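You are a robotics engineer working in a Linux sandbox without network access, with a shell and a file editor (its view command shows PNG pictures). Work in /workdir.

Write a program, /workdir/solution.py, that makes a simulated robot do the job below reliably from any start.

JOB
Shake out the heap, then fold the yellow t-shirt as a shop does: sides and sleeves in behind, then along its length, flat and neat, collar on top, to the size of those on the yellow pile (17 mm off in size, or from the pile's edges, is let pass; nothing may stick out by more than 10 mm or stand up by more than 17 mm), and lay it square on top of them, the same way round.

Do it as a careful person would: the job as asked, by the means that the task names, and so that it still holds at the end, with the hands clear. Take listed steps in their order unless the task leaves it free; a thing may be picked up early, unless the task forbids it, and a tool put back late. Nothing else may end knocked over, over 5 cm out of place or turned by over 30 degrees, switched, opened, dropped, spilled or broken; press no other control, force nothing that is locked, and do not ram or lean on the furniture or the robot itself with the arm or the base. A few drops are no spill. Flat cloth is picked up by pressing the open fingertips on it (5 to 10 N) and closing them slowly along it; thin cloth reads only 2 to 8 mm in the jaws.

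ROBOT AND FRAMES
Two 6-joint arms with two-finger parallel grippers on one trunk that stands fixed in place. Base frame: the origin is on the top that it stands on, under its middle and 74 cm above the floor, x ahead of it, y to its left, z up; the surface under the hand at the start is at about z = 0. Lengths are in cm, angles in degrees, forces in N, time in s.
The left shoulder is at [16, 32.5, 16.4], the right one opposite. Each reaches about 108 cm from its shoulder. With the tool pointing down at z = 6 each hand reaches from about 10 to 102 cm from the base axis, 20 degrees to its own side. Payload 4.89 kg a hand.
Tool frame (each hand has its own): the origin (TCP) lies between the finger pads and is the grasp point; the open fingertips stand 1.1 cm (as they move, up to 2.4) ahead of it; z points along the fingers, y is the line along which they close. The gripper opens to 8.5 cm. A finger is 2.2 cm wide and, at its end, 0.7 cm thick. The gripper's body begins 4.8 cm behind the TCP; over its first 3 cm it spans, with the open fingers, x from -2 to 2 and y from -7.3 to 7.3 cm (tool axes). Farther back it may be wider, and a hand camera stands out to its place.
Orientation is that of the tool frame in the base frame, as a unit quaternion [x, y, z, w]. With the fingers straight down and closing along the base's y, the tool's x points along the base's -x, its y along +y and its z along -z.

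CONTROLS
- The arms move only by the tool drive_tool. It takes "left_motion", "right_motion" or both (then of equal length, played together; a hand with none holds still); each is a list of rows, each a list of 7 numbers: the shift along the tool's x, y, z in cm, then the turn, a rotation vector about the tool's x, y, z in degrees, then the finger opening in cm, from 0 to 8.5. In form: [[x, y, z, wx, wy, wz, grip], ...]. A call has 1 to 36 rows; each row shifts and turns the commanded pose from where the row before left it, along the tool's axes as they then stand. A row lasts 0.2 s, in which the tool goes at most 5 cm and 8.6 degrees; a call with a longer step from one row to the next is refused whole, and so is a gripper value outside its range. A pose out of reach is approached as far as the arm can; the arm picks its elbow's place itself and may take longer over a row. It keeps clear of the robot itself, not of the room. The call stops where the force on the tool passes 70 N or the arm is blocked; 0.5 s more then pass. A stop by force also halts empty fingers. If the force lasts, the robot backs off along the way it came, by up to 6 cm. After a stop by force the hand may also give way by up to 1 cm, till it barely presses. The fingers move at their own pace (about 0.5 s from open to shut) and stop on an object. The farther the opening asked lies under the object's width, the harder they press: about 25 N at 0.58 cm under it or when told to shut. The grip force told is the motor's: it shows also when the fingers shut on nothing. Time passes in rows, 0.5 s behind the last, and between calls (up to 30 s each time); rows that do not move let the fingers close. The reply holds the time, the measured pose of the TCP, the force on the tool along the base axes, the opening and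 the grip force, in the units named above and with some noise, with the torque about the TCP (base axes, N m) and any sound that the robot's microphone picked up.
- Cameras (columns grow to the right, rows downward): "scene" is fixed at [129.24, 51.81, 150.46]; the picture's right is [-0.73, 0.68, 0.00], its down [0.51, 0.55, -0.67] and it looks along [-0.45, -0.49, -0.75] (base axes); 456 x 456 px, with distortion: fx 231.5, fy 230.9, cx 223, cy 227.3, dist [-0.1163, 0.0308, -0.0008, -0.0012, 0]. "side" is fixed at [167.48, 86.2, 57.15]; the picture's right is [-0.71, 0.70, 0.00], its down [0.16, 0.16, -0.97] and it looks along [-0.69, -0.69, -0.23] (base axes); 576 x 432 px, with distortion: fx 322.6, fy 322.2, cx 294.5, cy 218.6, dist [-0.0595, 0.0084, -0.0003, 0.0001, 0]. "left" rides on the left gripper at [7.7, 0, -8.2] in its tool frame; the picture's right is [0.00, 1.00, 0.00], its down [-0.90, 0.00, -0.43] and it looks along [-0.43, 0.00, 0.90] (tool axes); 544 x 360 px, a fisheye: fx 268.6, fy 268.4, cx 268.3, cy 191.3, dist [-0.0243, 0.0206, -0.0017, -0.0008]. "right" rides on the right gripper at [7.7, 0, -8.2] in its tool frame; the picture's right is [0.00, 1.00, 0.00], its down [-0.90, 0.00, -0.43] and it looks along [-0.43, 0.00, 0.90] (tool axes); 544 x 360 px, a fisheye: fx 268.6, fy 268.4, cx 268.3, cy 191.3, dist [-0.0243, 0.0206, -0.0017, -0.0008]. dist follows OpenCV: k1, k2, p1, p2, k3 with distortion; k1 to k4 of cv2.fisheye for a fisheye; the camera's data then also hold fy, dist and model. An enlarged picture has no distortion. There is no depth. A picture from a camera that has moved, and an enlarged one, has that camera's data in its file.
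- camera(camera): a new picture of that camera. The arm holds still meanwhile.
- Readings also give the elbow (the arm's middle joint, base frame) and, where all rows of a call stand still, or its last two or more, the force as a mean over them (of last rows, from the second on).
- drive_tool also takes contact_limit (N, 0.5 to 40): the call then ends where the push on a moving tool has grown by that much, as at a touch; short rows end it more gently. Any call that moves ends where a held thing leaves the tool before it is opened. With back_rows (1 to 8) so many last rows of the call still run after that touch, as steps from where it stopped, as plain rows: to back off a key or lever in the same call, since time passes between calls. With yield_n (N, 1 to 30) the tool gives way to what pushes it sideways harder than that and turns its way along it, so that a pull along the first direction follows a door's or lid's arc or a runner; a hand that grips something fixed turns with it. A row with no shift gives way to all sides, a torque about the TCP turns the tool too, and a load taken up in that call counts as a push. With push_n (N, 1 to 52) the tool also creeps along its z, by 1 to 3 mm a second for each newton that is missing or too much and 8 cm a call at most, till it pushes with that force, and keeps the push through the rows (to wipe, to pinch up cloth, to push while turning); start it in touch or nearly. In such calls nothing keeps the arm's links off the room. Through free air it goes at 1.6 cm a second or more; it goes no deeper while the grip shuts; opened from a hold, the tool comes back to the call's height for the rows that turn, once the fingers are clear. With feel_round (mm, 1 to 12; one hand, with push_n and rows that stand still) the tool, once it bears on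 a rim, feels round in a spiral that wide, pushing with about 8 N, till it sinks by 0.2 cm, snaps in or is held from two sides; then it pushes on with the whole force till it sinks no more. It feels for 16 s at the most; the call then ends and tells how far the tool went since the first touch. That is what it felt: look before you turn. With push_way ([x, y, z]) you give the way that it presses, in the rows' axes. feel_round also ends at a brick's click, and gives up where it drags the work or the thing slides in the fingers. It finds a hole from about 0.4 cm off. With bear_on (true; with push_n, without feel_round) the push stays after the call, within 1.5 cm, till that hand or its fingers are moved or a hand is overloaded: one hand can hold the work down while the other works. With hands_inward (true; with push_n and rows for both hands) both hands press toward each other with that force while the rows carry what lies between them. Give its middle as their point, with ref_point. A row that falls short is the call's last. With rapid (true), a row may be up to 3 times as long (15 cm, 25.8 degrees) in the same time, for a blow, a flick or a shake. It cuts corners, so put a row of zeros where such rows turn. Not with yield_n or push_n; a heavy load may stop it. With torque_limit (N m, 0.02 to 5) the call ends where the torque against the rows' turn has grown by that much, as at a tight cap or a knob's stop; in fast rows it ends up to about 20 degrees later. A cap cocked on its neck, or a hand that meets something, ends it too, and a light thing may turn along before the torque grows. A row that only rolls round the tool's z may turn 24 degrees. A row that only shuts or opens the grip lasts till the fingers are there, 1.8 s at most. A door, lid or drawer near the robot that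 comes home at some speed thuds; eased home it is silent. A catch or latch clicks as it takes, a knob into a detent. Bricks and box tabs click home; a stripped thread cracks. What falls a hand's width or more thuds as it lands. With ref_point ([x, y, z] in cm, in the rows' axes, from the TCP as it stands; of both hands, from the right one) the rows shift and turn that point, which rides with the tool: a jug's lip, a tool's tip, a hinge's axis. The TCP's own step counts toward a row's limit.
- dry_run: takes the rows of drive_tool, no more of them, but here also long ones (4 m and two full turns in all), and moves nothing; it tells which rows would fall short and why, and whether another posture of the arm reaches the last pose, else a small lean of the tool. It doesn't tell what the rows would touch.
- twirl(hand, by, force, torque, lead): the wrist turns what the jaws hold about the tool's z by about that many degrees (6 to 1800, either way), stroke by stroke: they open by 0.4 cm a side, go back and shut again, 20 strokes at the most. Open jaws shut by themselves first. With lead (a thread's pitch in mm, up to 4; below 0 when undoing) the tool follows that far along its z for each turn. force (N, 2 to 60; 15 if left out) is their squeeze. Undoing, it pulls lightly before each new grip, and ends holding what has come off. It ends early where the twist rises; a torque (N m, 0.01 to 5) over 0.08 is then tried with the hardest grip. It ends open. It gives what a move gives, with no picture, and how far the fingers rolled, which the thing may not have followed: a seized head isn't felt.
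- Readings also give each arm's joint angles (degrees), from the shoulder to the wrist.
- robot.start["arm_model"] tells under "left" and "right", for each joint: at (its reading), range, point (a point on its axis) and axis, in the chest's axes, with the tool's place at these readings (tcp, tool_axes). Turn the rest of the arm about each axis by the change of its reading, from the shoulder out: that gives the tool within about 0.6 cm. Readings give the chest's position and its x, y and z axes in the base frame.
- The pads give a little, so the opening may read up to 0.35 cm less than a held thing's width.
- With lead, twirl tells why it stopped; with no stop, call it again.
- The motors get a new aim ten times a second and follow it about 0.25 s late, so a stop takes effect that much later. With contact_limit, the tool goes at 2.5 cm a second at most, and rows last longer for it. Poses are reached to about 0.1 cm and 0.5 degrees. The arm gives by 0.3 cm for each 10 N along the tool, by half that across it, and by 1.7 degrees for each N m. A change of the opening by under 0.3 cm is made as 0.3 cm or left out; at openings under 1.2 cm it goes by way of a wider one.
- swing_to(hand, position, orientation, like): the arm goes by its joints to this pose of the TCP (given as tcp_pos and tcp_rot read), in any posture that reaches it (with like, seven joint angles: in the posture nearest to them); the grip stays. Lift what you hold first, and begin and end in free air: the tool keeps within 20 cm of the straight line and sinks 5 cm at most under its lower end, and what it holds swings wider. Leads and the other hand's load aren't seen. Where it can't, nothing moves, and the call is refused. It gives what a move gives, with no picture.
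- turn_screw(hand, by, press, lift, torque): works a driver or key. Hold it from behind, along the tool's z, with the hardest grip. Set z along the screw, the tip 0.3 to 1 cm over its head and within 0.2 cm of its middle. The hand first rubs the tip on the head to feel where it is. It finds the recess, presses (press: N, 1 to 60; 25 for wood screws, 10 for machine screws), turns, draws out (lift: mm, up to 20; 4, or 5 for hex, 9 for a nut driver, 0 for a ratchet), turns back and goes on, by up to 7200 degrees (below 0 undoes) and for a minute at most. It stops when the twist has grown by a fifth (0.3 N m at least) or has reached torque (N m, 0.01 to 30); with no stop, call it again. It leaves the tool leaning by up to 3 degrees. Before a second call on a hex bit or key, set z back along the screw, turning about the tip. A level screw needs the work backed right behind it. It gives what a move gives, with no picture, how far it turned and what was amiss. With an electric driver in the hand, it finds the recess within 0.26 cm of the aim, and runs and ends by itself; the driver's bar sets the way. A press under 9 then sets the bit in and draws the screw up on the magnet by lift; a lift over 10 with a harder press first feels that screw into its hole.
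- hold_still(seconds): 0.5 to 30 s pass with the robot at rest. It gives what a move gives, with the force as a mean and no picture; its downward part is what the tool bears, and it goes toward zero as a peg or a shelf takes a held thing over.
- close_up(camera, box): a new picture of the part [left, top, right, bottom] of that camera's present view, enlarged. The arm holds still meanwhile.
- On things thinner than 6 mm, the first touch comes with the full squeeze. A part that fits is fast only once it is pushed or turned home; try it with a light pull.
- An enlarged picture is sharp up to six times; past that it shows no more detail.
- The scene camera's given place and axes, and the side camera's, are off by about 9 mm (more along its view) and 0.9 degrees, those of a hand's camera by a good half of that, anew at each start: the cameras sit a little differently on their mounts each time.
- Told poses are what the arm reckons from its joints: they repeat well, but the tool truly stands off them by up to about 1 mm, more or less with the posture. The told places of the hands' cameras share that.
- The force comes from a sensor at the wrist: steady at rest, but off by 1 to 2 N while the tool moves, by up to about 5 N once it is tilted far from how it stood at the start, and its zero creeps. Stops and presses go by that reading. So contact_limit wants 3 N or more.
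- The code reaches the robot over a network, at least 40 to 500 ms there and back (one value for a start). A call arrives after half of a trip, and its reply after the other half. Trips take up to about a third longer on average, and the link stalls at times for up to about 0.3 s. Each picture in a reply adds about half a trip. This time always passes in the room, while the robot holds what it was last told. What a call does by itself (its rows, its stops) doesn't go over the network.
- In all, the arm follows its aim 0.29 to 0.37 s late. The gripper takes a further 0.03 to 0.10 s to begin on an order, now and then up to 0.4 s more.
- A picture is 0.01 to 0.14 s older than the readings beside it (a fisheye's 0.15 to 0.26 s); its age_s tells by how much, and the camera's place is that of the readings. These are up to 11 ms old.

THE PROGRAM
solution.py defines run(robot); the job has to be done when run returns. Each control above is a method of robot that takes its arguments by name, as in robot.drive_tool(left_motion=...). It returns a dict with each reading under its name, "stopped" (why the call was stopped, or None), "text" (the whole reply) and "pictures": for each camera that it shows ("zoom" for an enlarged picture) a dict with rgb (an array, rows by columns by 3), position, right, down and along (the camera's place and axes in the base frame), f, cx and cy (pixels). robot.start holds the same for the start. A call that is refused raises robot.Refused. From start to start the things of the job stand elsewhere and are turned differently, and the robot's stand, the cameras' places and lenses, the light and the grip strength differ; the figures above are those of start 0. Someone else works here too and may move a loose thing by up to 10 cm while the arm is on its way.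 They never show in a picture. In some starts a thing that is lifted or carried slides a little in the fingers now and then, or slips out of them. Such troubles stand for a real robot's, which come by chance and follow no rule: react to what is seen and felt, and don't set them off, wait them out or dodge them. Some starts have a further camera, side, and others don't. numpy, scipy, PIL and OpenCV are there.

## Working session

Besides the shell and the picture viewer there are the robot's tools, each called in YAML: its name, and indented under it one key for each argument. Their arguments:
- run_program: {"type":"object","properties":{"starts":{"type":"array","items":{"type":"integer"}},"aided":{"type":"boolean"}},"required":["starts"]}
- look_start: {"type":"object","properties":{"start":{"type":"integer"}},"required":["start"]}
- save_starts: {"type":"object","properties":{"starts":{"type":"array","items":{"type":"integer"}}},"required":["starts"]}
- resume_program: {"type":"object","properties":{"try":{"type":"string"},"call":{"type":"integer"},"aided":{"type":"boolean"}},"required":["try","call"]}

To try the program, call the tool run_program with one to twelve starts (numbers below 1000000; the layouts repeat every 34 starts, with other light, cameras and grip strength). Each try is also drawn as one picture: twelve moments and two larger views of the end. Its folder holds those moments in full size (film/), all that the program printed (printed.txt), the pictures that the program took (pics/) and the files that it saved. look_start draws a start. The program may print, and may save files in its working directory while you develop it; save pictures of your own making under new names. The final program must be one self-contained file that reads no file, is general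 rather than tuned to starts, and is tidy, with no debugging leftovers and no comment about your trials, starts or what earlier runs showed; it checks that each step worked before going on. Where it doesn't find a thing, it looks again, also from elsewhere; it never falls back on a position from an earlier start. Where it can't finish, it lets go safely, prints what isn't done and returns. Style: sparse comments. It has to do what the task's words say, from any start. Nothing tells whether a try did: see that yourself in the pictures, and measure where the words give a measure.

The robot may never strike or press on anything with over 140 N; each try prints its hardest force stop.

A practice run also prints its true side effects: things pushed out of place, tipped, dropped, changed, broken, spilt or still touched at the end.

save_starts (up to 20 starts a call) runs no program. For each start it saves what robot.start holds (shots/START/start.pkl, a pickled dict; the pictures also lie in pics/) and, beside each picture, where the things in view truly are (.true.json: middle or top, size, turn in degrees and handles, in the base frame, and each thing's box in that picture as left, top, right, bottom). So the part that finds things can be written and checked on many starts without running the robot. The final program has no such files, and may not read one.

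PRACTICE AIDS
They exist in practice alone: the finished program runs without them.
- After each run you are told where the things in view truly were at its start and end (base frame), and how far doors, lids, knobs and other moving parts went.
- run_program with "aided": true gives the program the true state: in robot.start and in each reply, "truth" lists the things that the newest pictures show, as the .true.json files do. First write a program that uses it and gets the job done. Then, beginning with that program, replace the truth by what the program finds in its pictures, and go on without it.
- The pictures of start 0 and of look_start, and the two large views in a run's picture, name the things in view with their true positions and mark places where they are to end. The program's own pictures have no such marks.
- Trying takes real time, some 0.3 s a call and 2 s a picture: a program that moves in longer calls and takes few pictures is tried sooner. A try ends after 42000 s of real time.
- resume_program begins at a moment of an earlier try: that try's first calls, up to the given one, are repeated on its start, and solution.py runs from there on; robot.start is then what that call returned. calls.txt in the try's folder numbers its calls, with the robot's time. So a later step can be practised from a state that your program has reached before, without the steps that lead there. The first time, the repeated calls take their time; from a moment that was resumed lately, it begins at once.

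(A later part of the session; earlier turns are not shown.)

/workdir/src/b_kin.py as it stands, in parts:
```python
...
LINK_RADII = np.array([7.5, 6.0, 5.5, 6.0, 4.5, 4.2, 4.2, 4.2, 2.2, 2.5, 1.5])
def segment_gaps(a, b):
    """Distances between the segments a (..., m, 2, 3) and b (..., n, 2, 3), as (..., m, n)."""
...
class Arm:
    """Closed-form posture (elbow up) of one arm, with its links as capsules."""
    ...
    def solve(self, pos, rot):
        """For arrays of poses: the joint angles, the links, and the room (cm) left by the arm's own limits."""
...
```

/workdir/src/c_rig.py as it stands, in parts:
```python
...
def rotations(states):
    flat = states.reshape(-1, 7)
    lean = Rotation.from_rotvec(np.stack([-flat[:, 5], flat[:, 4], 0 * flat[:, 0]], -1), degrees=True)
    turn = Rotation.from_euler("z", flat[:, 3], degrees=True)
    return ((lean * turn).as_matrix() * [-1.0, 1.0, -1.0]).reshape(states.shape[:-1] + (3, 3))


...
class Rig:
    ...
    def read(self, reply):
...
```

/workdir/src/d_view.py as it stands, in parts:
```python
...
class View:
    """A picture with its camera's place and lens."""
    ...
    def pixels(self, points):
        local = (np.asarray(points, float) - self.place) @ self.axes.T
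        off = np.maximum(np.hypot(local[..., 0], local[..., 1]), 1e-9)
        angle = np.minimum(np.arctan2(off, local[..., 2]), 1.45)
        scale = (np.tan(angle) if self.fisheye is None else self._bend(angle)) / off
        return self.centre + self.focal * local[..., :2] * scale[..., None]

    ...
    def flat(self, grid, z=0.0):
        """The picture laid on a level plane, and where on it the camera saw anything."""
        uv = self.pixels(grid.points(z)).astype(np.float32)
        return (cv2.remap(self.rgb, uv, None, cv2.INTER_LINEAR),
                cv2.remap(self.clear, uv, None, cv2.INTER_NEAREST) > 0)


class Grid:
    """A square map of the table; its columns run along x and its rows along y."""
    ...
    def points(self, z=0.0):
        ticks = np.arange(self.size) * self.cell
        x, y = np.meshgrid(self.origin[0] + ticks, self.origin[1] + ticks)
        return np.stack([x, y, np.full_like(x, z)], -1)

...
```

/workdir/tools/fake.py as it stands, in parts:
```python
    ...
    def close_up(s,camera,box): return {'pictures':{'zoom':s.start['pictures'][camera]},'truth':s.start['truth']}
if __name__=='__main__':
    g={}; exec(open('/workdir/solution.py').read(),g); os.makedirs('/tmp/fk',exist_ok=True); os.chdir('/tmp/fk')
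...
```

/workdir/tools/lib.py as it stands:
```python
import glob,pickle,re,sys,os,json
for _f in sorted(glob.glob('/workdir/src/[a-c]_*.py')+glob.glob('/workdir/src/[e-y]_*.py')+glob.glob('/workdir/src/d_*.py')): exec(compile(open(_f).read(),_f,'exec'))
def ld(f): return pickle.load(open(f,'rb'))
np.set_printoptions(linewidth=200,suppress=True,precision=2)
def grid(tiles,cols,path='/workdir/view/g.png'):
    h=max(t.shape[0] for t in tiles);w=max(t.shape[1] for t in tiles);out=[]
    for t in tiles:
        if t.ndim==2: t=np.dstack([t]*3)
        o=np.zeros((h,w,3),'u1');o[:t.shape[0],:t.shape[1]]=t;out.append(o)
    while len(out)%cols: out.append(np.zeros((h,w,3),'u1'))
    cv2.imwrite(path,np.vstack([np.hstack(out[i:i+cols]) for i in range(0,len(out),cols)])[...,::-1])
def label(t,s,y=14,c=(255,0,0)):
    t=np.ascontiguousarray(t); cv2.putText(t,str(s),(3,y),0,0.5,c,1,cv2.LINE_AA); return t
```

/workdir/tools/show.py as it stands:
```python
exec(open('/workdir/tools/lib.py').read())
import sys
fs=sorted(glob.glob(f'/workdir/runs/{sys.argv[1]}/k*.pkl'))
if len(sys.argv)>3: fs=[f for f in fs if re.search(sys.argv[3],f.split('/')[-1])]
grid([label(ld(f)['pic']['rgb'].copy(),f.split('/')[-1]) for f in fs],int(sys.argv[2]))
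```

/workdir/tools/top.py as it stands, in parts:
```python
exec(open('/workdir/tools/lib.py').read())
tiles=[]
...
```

View /workdir/view/g.png

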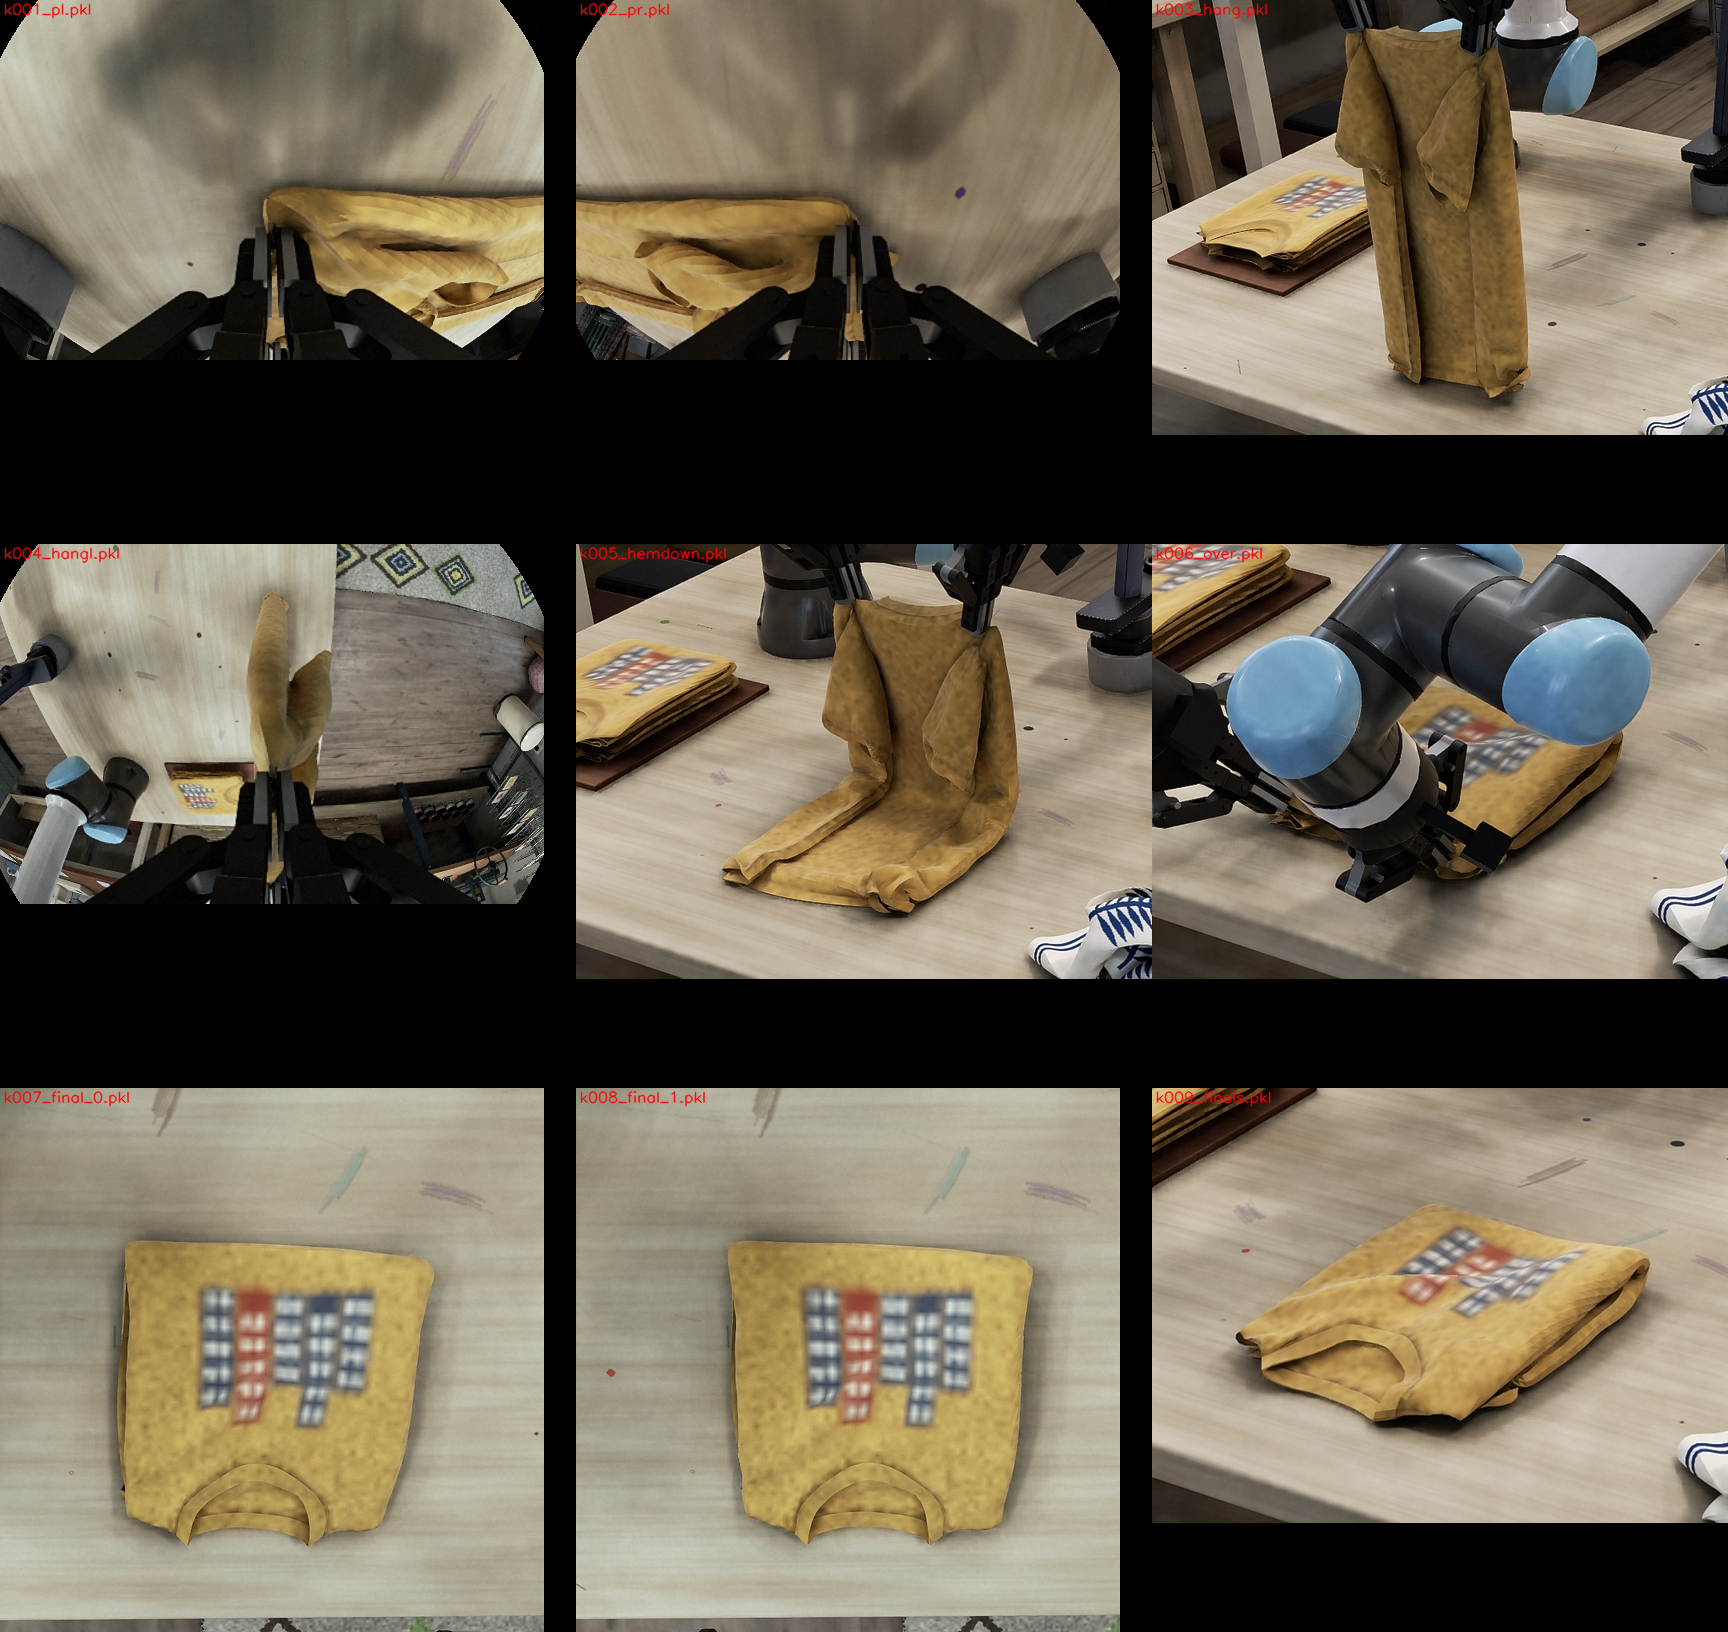

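```bash
cd /workdir; python3 tools/show.py 011_start2 3 'Lpl|Lpr|Ll|Lr|Rpr|Rl|fold2'; cp view/g.png view/g2.png; python3 tools/top.py 17 2.5 runs/010_start2/k007_final_0.pkl runs/010_start2/k008_final_1.pkl; cat runs/011_start2/calls.txt | tail -26 | tr '\n' ';'
```

```text
{'name': 'yellow t-shirt', 'centre': [44.5, -3.2, 1.5], 'corners': [[54.9, 6.0, 1.2], [36.0, 7.5, 2.6], [34.2, -13.3, 1.1], [54.0, -13.6, 1.6]], 'top_z': 4.1, 'own_corners': [[54.2, 3.5, 0.7], [53.9, -10.2, 0.8], [47.3, -10.3, 1.2], [45.5, -0.2, 1.1]], 'lies_open': 0.3, 'neck': [55.3, -4.2, 0.2]}
{'name': 'yellow t-shirt', 'centre': [44.5, -3.2, 1.5], 'corners': [[54.9, 6.0, 1.2], [36.0, 7.5, 2.6], [34.2, -13.3, 1.1], [54.0, -13.6, 1.6]], 'top_z': 4.1, 'own_corners': [[54.2, 3.5, 0.7], [53.9, -10.2, 0.8], [47.3, -10.3, 1.2], [45.5, -0.2, 1.1]], 'lies_open': 0.3, 'neck': [55.3, -4.2, 0.2]}
22 57.0 s drive_tool;23 61.9 s drive_tool;24 64.1 s drive_tool;25 65.8 s drive_tool;26 73.5 s drive_tool;27 73.8 s camera;28 74.3 s camera;29 78.2 s drive_tool;30 78.5 s camera;31 79.1 s camera;32 81.4 s drive_tool;33 87.3 s drive_tool;34 88.7 s drive_tool;35 90.5 s drive_tool;36 93.2 s drive_tool;37 93.5 s camera;38 93.9 s camera;39 98.7 s drive_tool;40 99.0 s camera;41 99.6 s camera;42 102.0 s drive_tool;43 108.2 s drive_tool;44 108.5 s close_up;45 110.2 s drive_tool;46 110.5 s close_up;47 110.9 s close_up;
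```

View /workdir/view/g2.png

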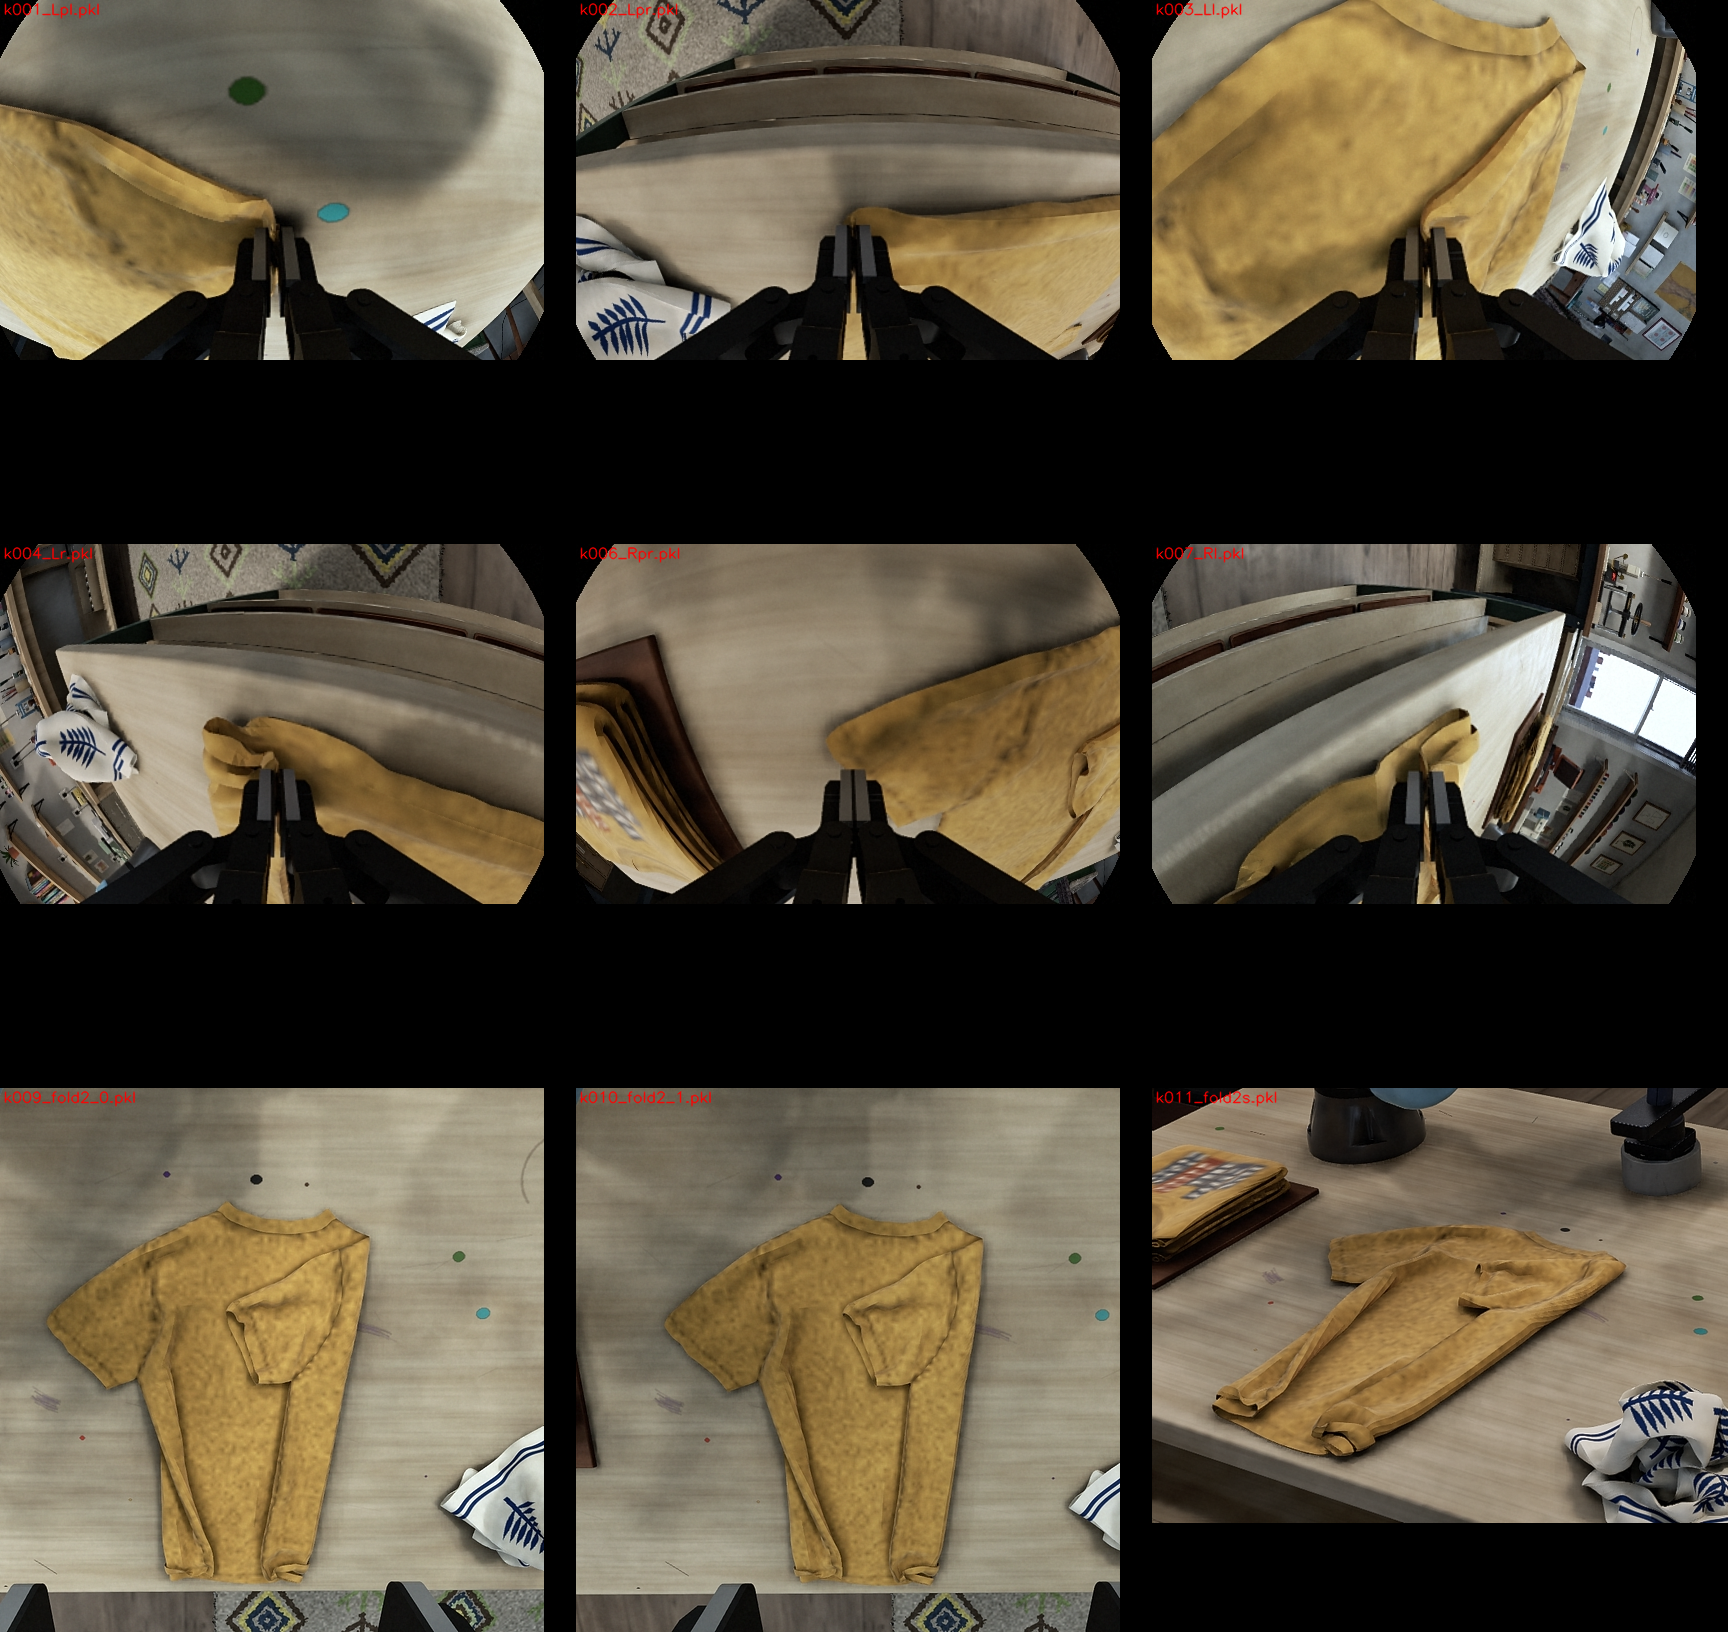

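View /workdir/view/g.png

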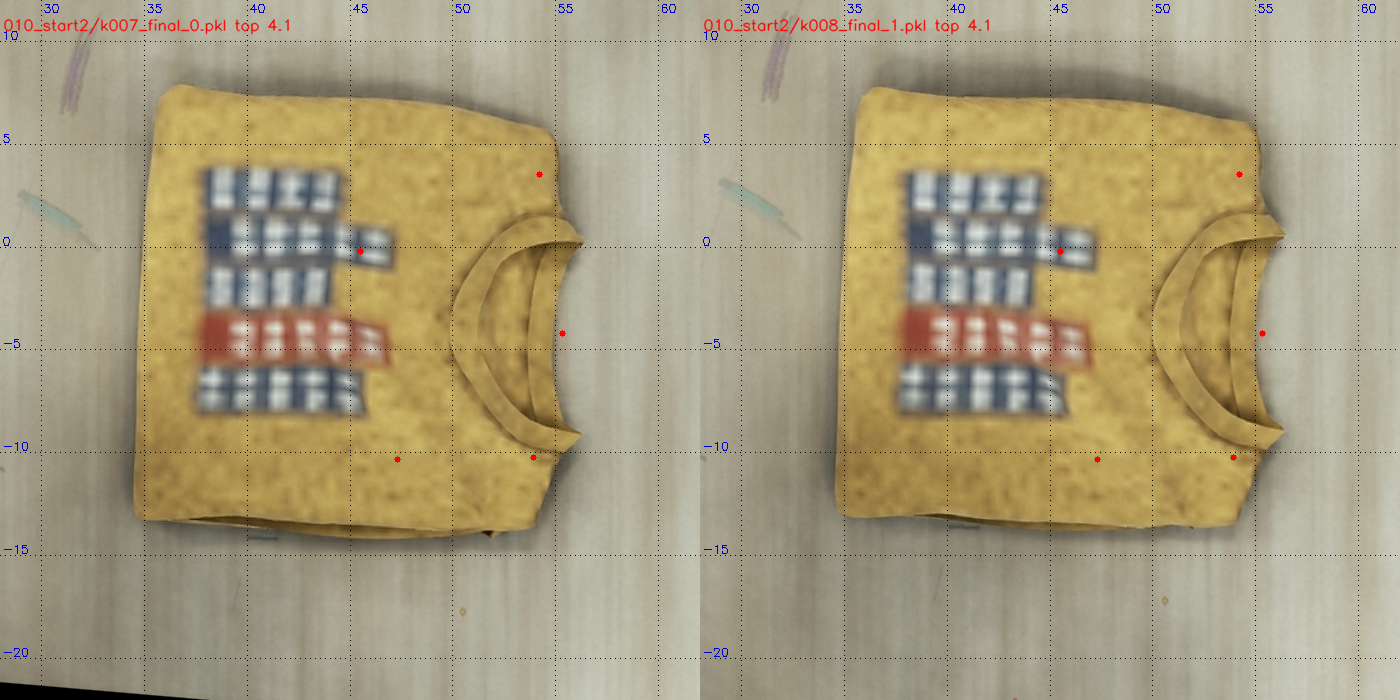

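```bash
cd /workdir; cat > tools/relief.py <<'E'
exec(open('/workdir/tools/lib.py').read())
def texture(im):
    g=cv2.cvtColor(im,cv2.COLOR_RGB2GRAY).astype(np.float32)
    g=cv2.GaussianBlur(g,(0,0),0.8)-cv2.GaussianBlur(g,(0,0),5)
    return g/np.sqrt(cv2.GaussianBlur(g*g,(0,0),6)+2.0)
def relief(views,g,zs,sig=7):
    cost=[]
    for z in zs:
        T=[texture(v.flat(g,z)[0]) for v in views]; m=np.mean(T,0)
        cost.append(cv2.GaussianBlur(np.mean([(t-m)**2 for t in T],0),(0,0),sig))
    cost=np.array(cost); k=np.clip(cost.argmin(0),1,len(zs)-2)
    a,b,c=(np.take_along_axis(cost,(k+d)[None],0)[0] for d in(-1,0,1))
    return zs[k]+(zs[1]-zs[0])*np.clip((a-c)/(2*(a-2*b+c)+1e-9),-1,1),b
if __name__=='__main__':
    half=float(sys.argv[1]); z0=float(sys.argv[2]); D=[ld(f) for f in sys.argv[3:]]; V=[View(d['pic']) for d in D]
    t=[t for t in D[0]['truth'] if t['name']=='yellow t-shirt'][0]
    g=Grid(np.round(t['centre'][:2]),half,0.1); H,c=relief(V,g,np.arange(z0-1.5,z0+7,0.25))
    P=g.points(); P[...,2]=H; im=cv2.remap(V[0].rgb,V[0].pixels(P).astype(np.float32),None,cv2.INTER_LINEAR)
    col=cv2.applyColorMap(np.clip((H-z0)/5*255,0,255).astype('u1'),cv2.COLORMAP_JET)[...,::-1]
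    s=700/g.size; A=[cv2.resize(x[::-1],None,fx=s,fy=s) for x in(im,col)]
    for r in range(10,g.size,20):
        for q in range(10,g.size,20): cv2.putText(A[1],'%.1f'%(H[::-1][r,q]-z0),(int(q*s)-10,int(r*s)+4),0,0.38,(0,0,0) if 1<H[::-1][r,q]-z0<4.2 else (255,255,255))
    grid(A,2); print(t)
E
python3 tools/relief.py 15 0 runs/010_start2/k007_final_0.pkl runs/010_start2/k008_final_1.pkl
cat > /tmp/a.py <<'E'
exec(open('/workdir/tools/lib.py').read())
st=ld('/workdir/shots/2/start.pkl'); A=Arm(st,'right')
d=ld('/workdir/runs/011_start2/k006_Rpr.pkl'); s=d['state'][1]; print(s)
for z in (10,7,5.3,3):
    s=s.copy(); s[2]=z; j,l,r=A.solve(s[:3],rotations(s)); print(z,j,r)
    print((segment_gaps(l[:3],l[5:])-LINK_RADII[:3,None]-LINK_RADII[5:]).round(1)); print((segment_gaps(l[4:5],l[8:])-LINK_RADII[4]-LINK_RADII[8:]).round(1))
print(st['arm_model']['right']['range'])
E
python3 /tmp/a.py; grep -n -i -E "short|limit|reach" runs/011_start2/printed.txt | head
```

```text
{'name': 'yellow t-shirt', 'centre': [44.5, -3.2, 1.5], 'corners': [[54.9, 6.0, 1.2], [36.0, 7.5, 2.6], [34.2, -13.3, 1.1], [54.0, -13.6, 1.6]], 'top_z': 4.1, 'own_corners': [[54.2, 3.5, 0.7], [53.9, -10.2, 0.8], [47.3, -10.3, 1.2], [45.5, -0.2, 1.1]], 'lies_open': 0.3, 'neck': [55.3, -4.2, 0.2]}
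[ 28.35 -26.51   5.4   -1.96  -9.75   0.17   0.  ]
10 [  6.48 -34.62 153.94 128.99  91.26   8.33] 5.030387574468861
[[ 6.2  9.8 14.2  9.4 13.9 17.6]
 [ 8.5  7.5 12.3  6.5 13.8 15.9]
 [ 7.5  6.2 12.9  7.1 14.8 16.4]]
[[12.5 14.8 19.7]]
7 [  6.48 -29.14 157.52 138.06  91.26   8.33] 3.237790681489784
[[ 3.8  7.9 13.8  9.4 13.9 17.6]
 [ 6.   5.  11.8  6.6 14.1 16.4]
 [ 5.3  3.9 12.3  7.1 15.1 16.9]]
[[12.5 14.8 19.7]]
5.3 [  6.48 -25.01 159.43 144.09  91.26   8.33] 2.287265203749101
[[ 2.5  7.  13.6  9.4 13.9 17.6]
 [ 4.7  3.6 11.6  6.9 14.4 16.9]
 [ 4.1  2.6 12.1  7.4 15.4 17.4]]
[[12.5 14.8 19.7]]
3 [  6.48 -17.94 161.79 153.53  91.26   8.33] 0.9957421222190694
[[ 1.   5.9 13.3  9.4 13.9 17.6]
 [ 3.1  1.9 11.2  7.6 15.  17.6]
 [ 2.6  1.1 11.7  8.1 16.  18.1]]
[[12.5 14.8 19.7]]
[[-170.0, 170.0], [-95.0, 112.0], [0.0, 0.0], [2.0, 164.0], [-66.0, 273.0], [-170.0, 170.0], [-175.0, 175.0]]
```

View /workdir/view/g.png

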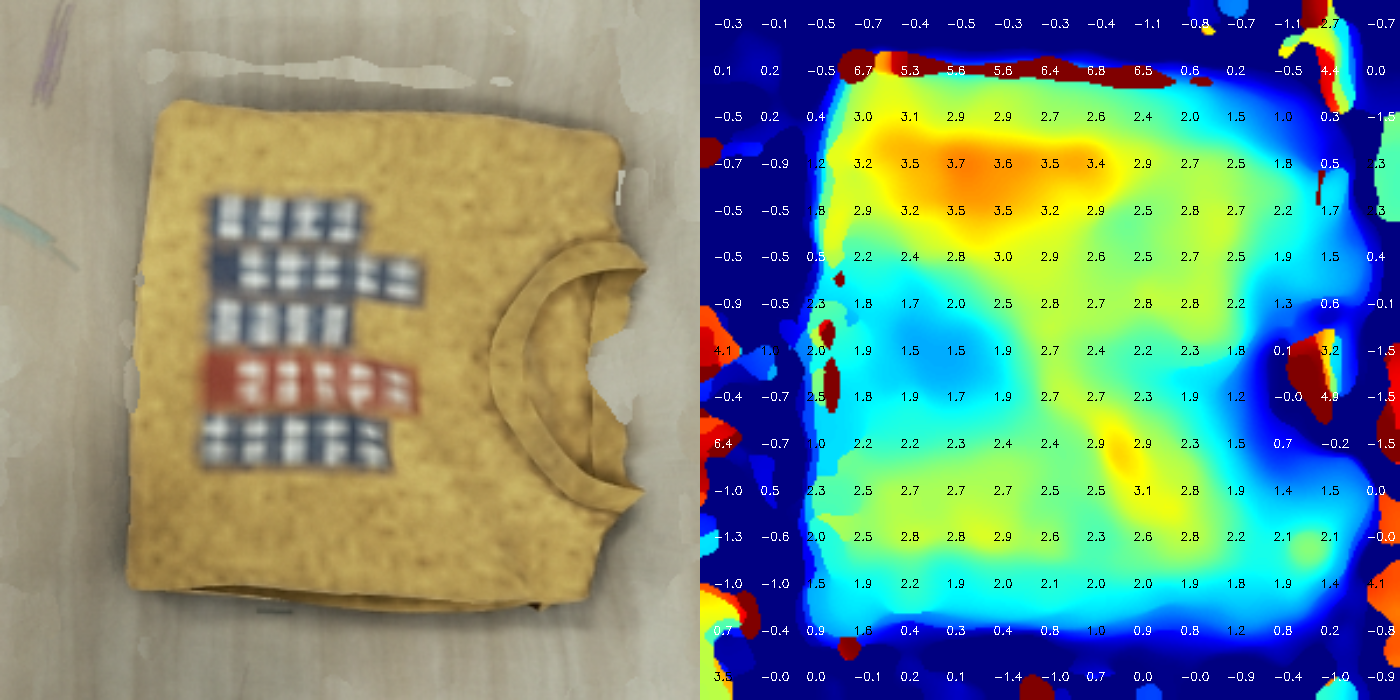

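```bash
cd /workdir; cat > /tmp/a.py <<'E'
exec(open('/workdir/tools/lib.py').read())
T=[]
for s in (2,9,11,14):
    for n in ('lay1','hang2','lay2'):
        f=glob.glob(f'/workdir/runs/007_start{s}/k*_{n}.pkl')
        T.append(label(cv2.resize(ld(f[0])['pic']['rgb'],None,fx=.75,fy=.75),f'{s} {n}') if f else np.zeros((10,10,3),'u1'))
grid([T[3*i+j] for j in range(3) for i in range(4)],4)
E
python3 /tmp/a.py; python3 -c "import cv2;print(cv2.__version__,hasattr(cv2,'SIFT_create'))"
```

```text
4.12.0 True
```

View /workdir/view/g.png

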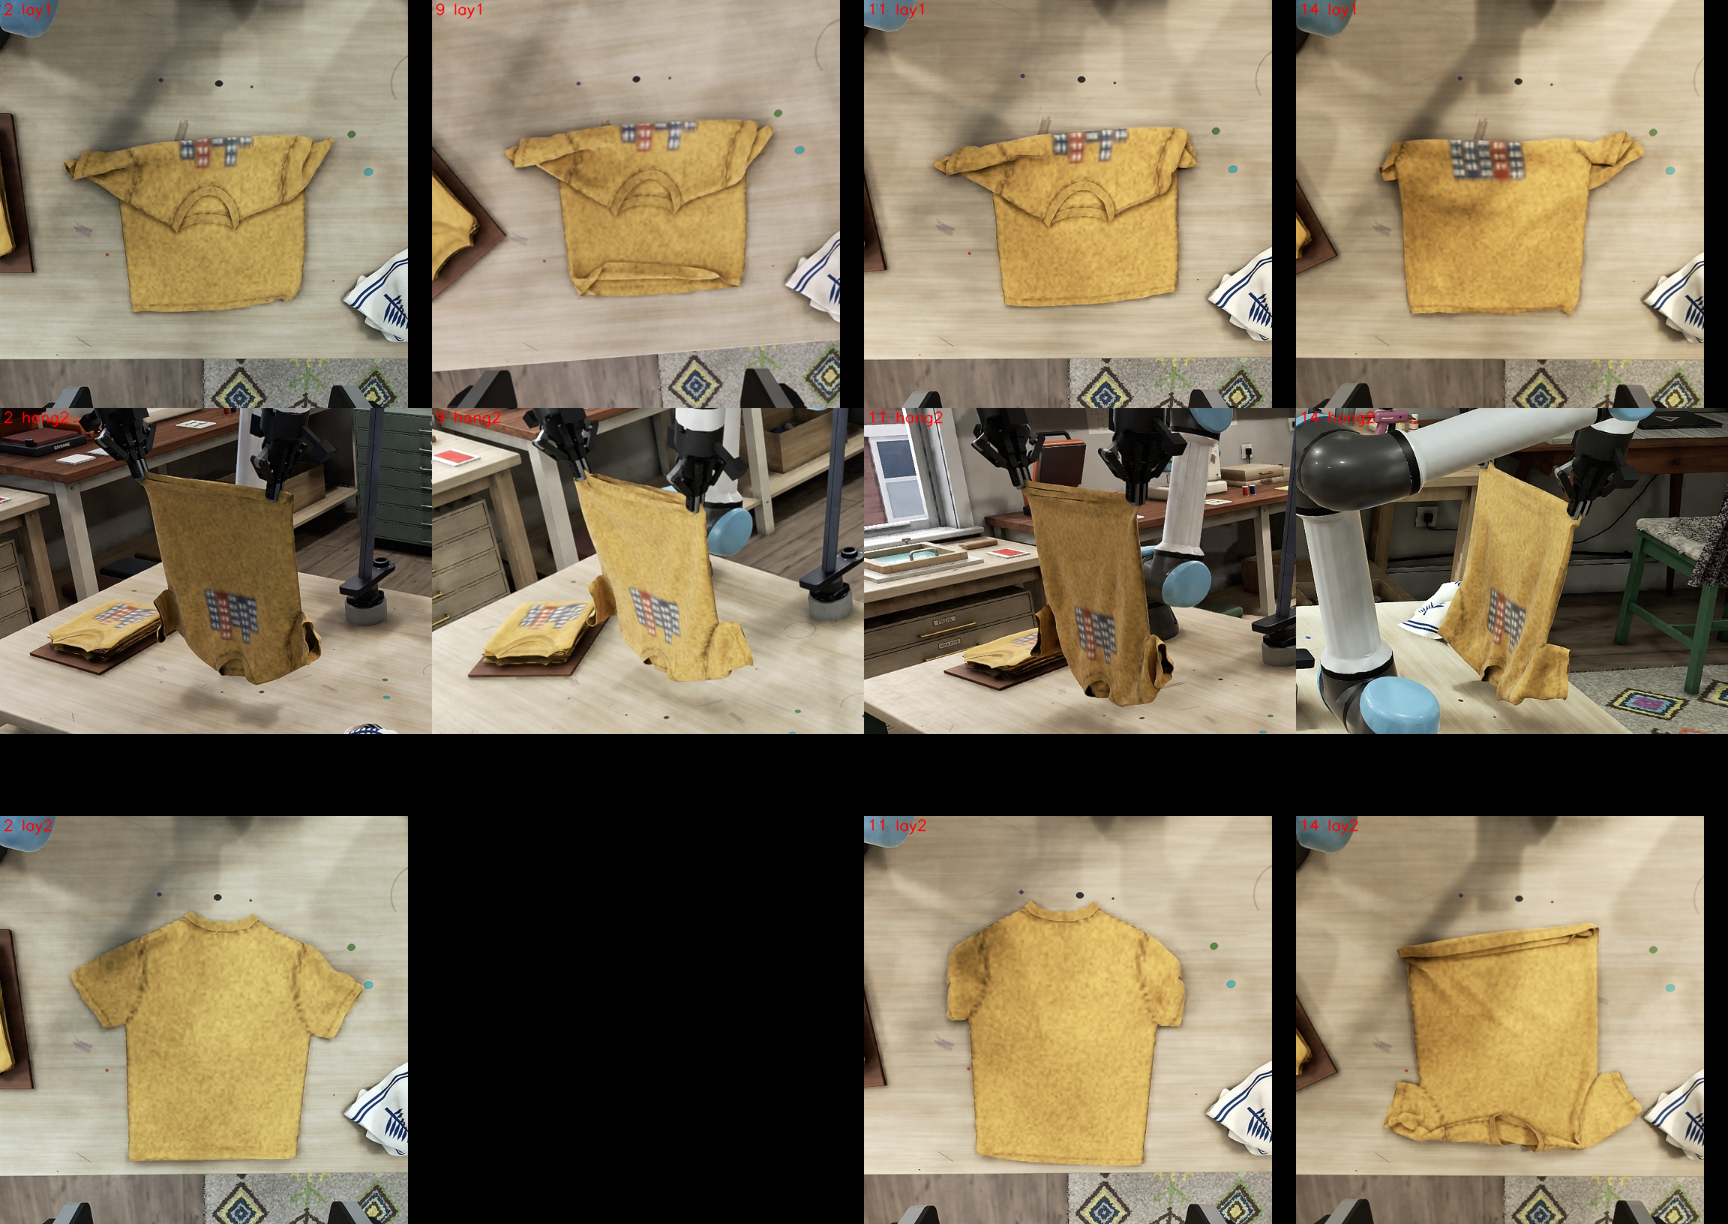

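```bash
cd /workdir; cat > /tmp/a.py <<'E'
exec(open('/workdir/tools/lib.py').read())
T=[]; g=Grid((25,0),85,0.4)
for s in sys.argv[1:]:
    for f in sorted(glob.glob(f'/workdir/runs/006_start{s}/k*.pkl')):
        d=ld(f); im,ok=View(d['pic']).flat(g); T.append(label(im[::-1].copy(),f.split('/')[-1]))
grid(T,4)
E
python3 /tmp/a.py 0 9
```

```text
Traceback (most recent call last):
  File "/tmp/a.py", line 5, in <module>
    d=ld(f); im,ok=View(d['pic']).flat(g); T.append(label(im[::-1].copy(),f.split('/')[-1]))
                        ~^^^^^^^
TypeError: list indices must be integers or slices, not str
```

View /workdir/view/g.png

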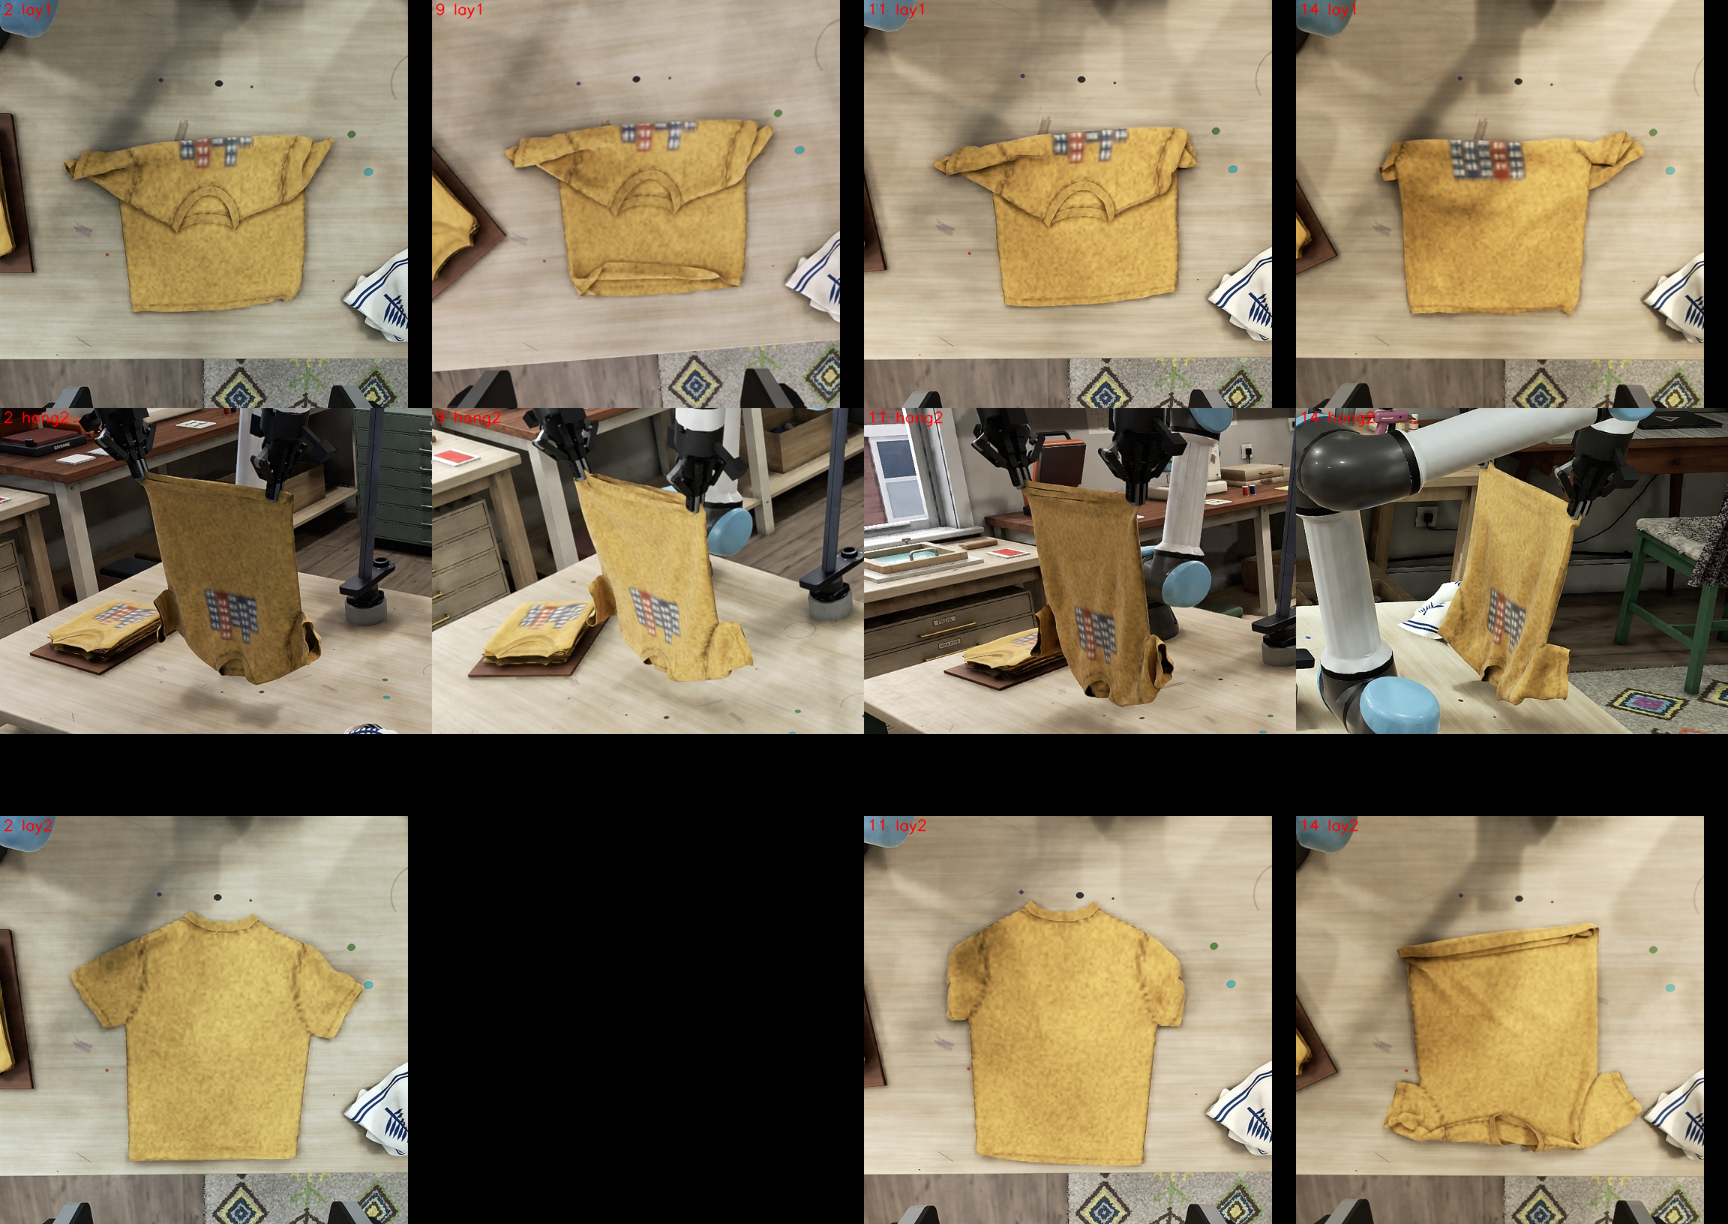

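```bash
cd /workdir; ls runs/006_start0; sed -i "s/k\*.pkl'))/k*t[0-3].pkl'))/" /tmp/a.py; python3 /tmp/a.py 0 9
```

```text
calls.txt
film
film.png
k001_left0.pkl
k002_right0.pkl
k003_left1.pkl
k004_right1.pkl
k005_left2.pkl
k006_right2.pkl
k007_left3.pkl
k008_right3.pkl
k009_dry.pkl
pics
printed.txt
solution.py
```

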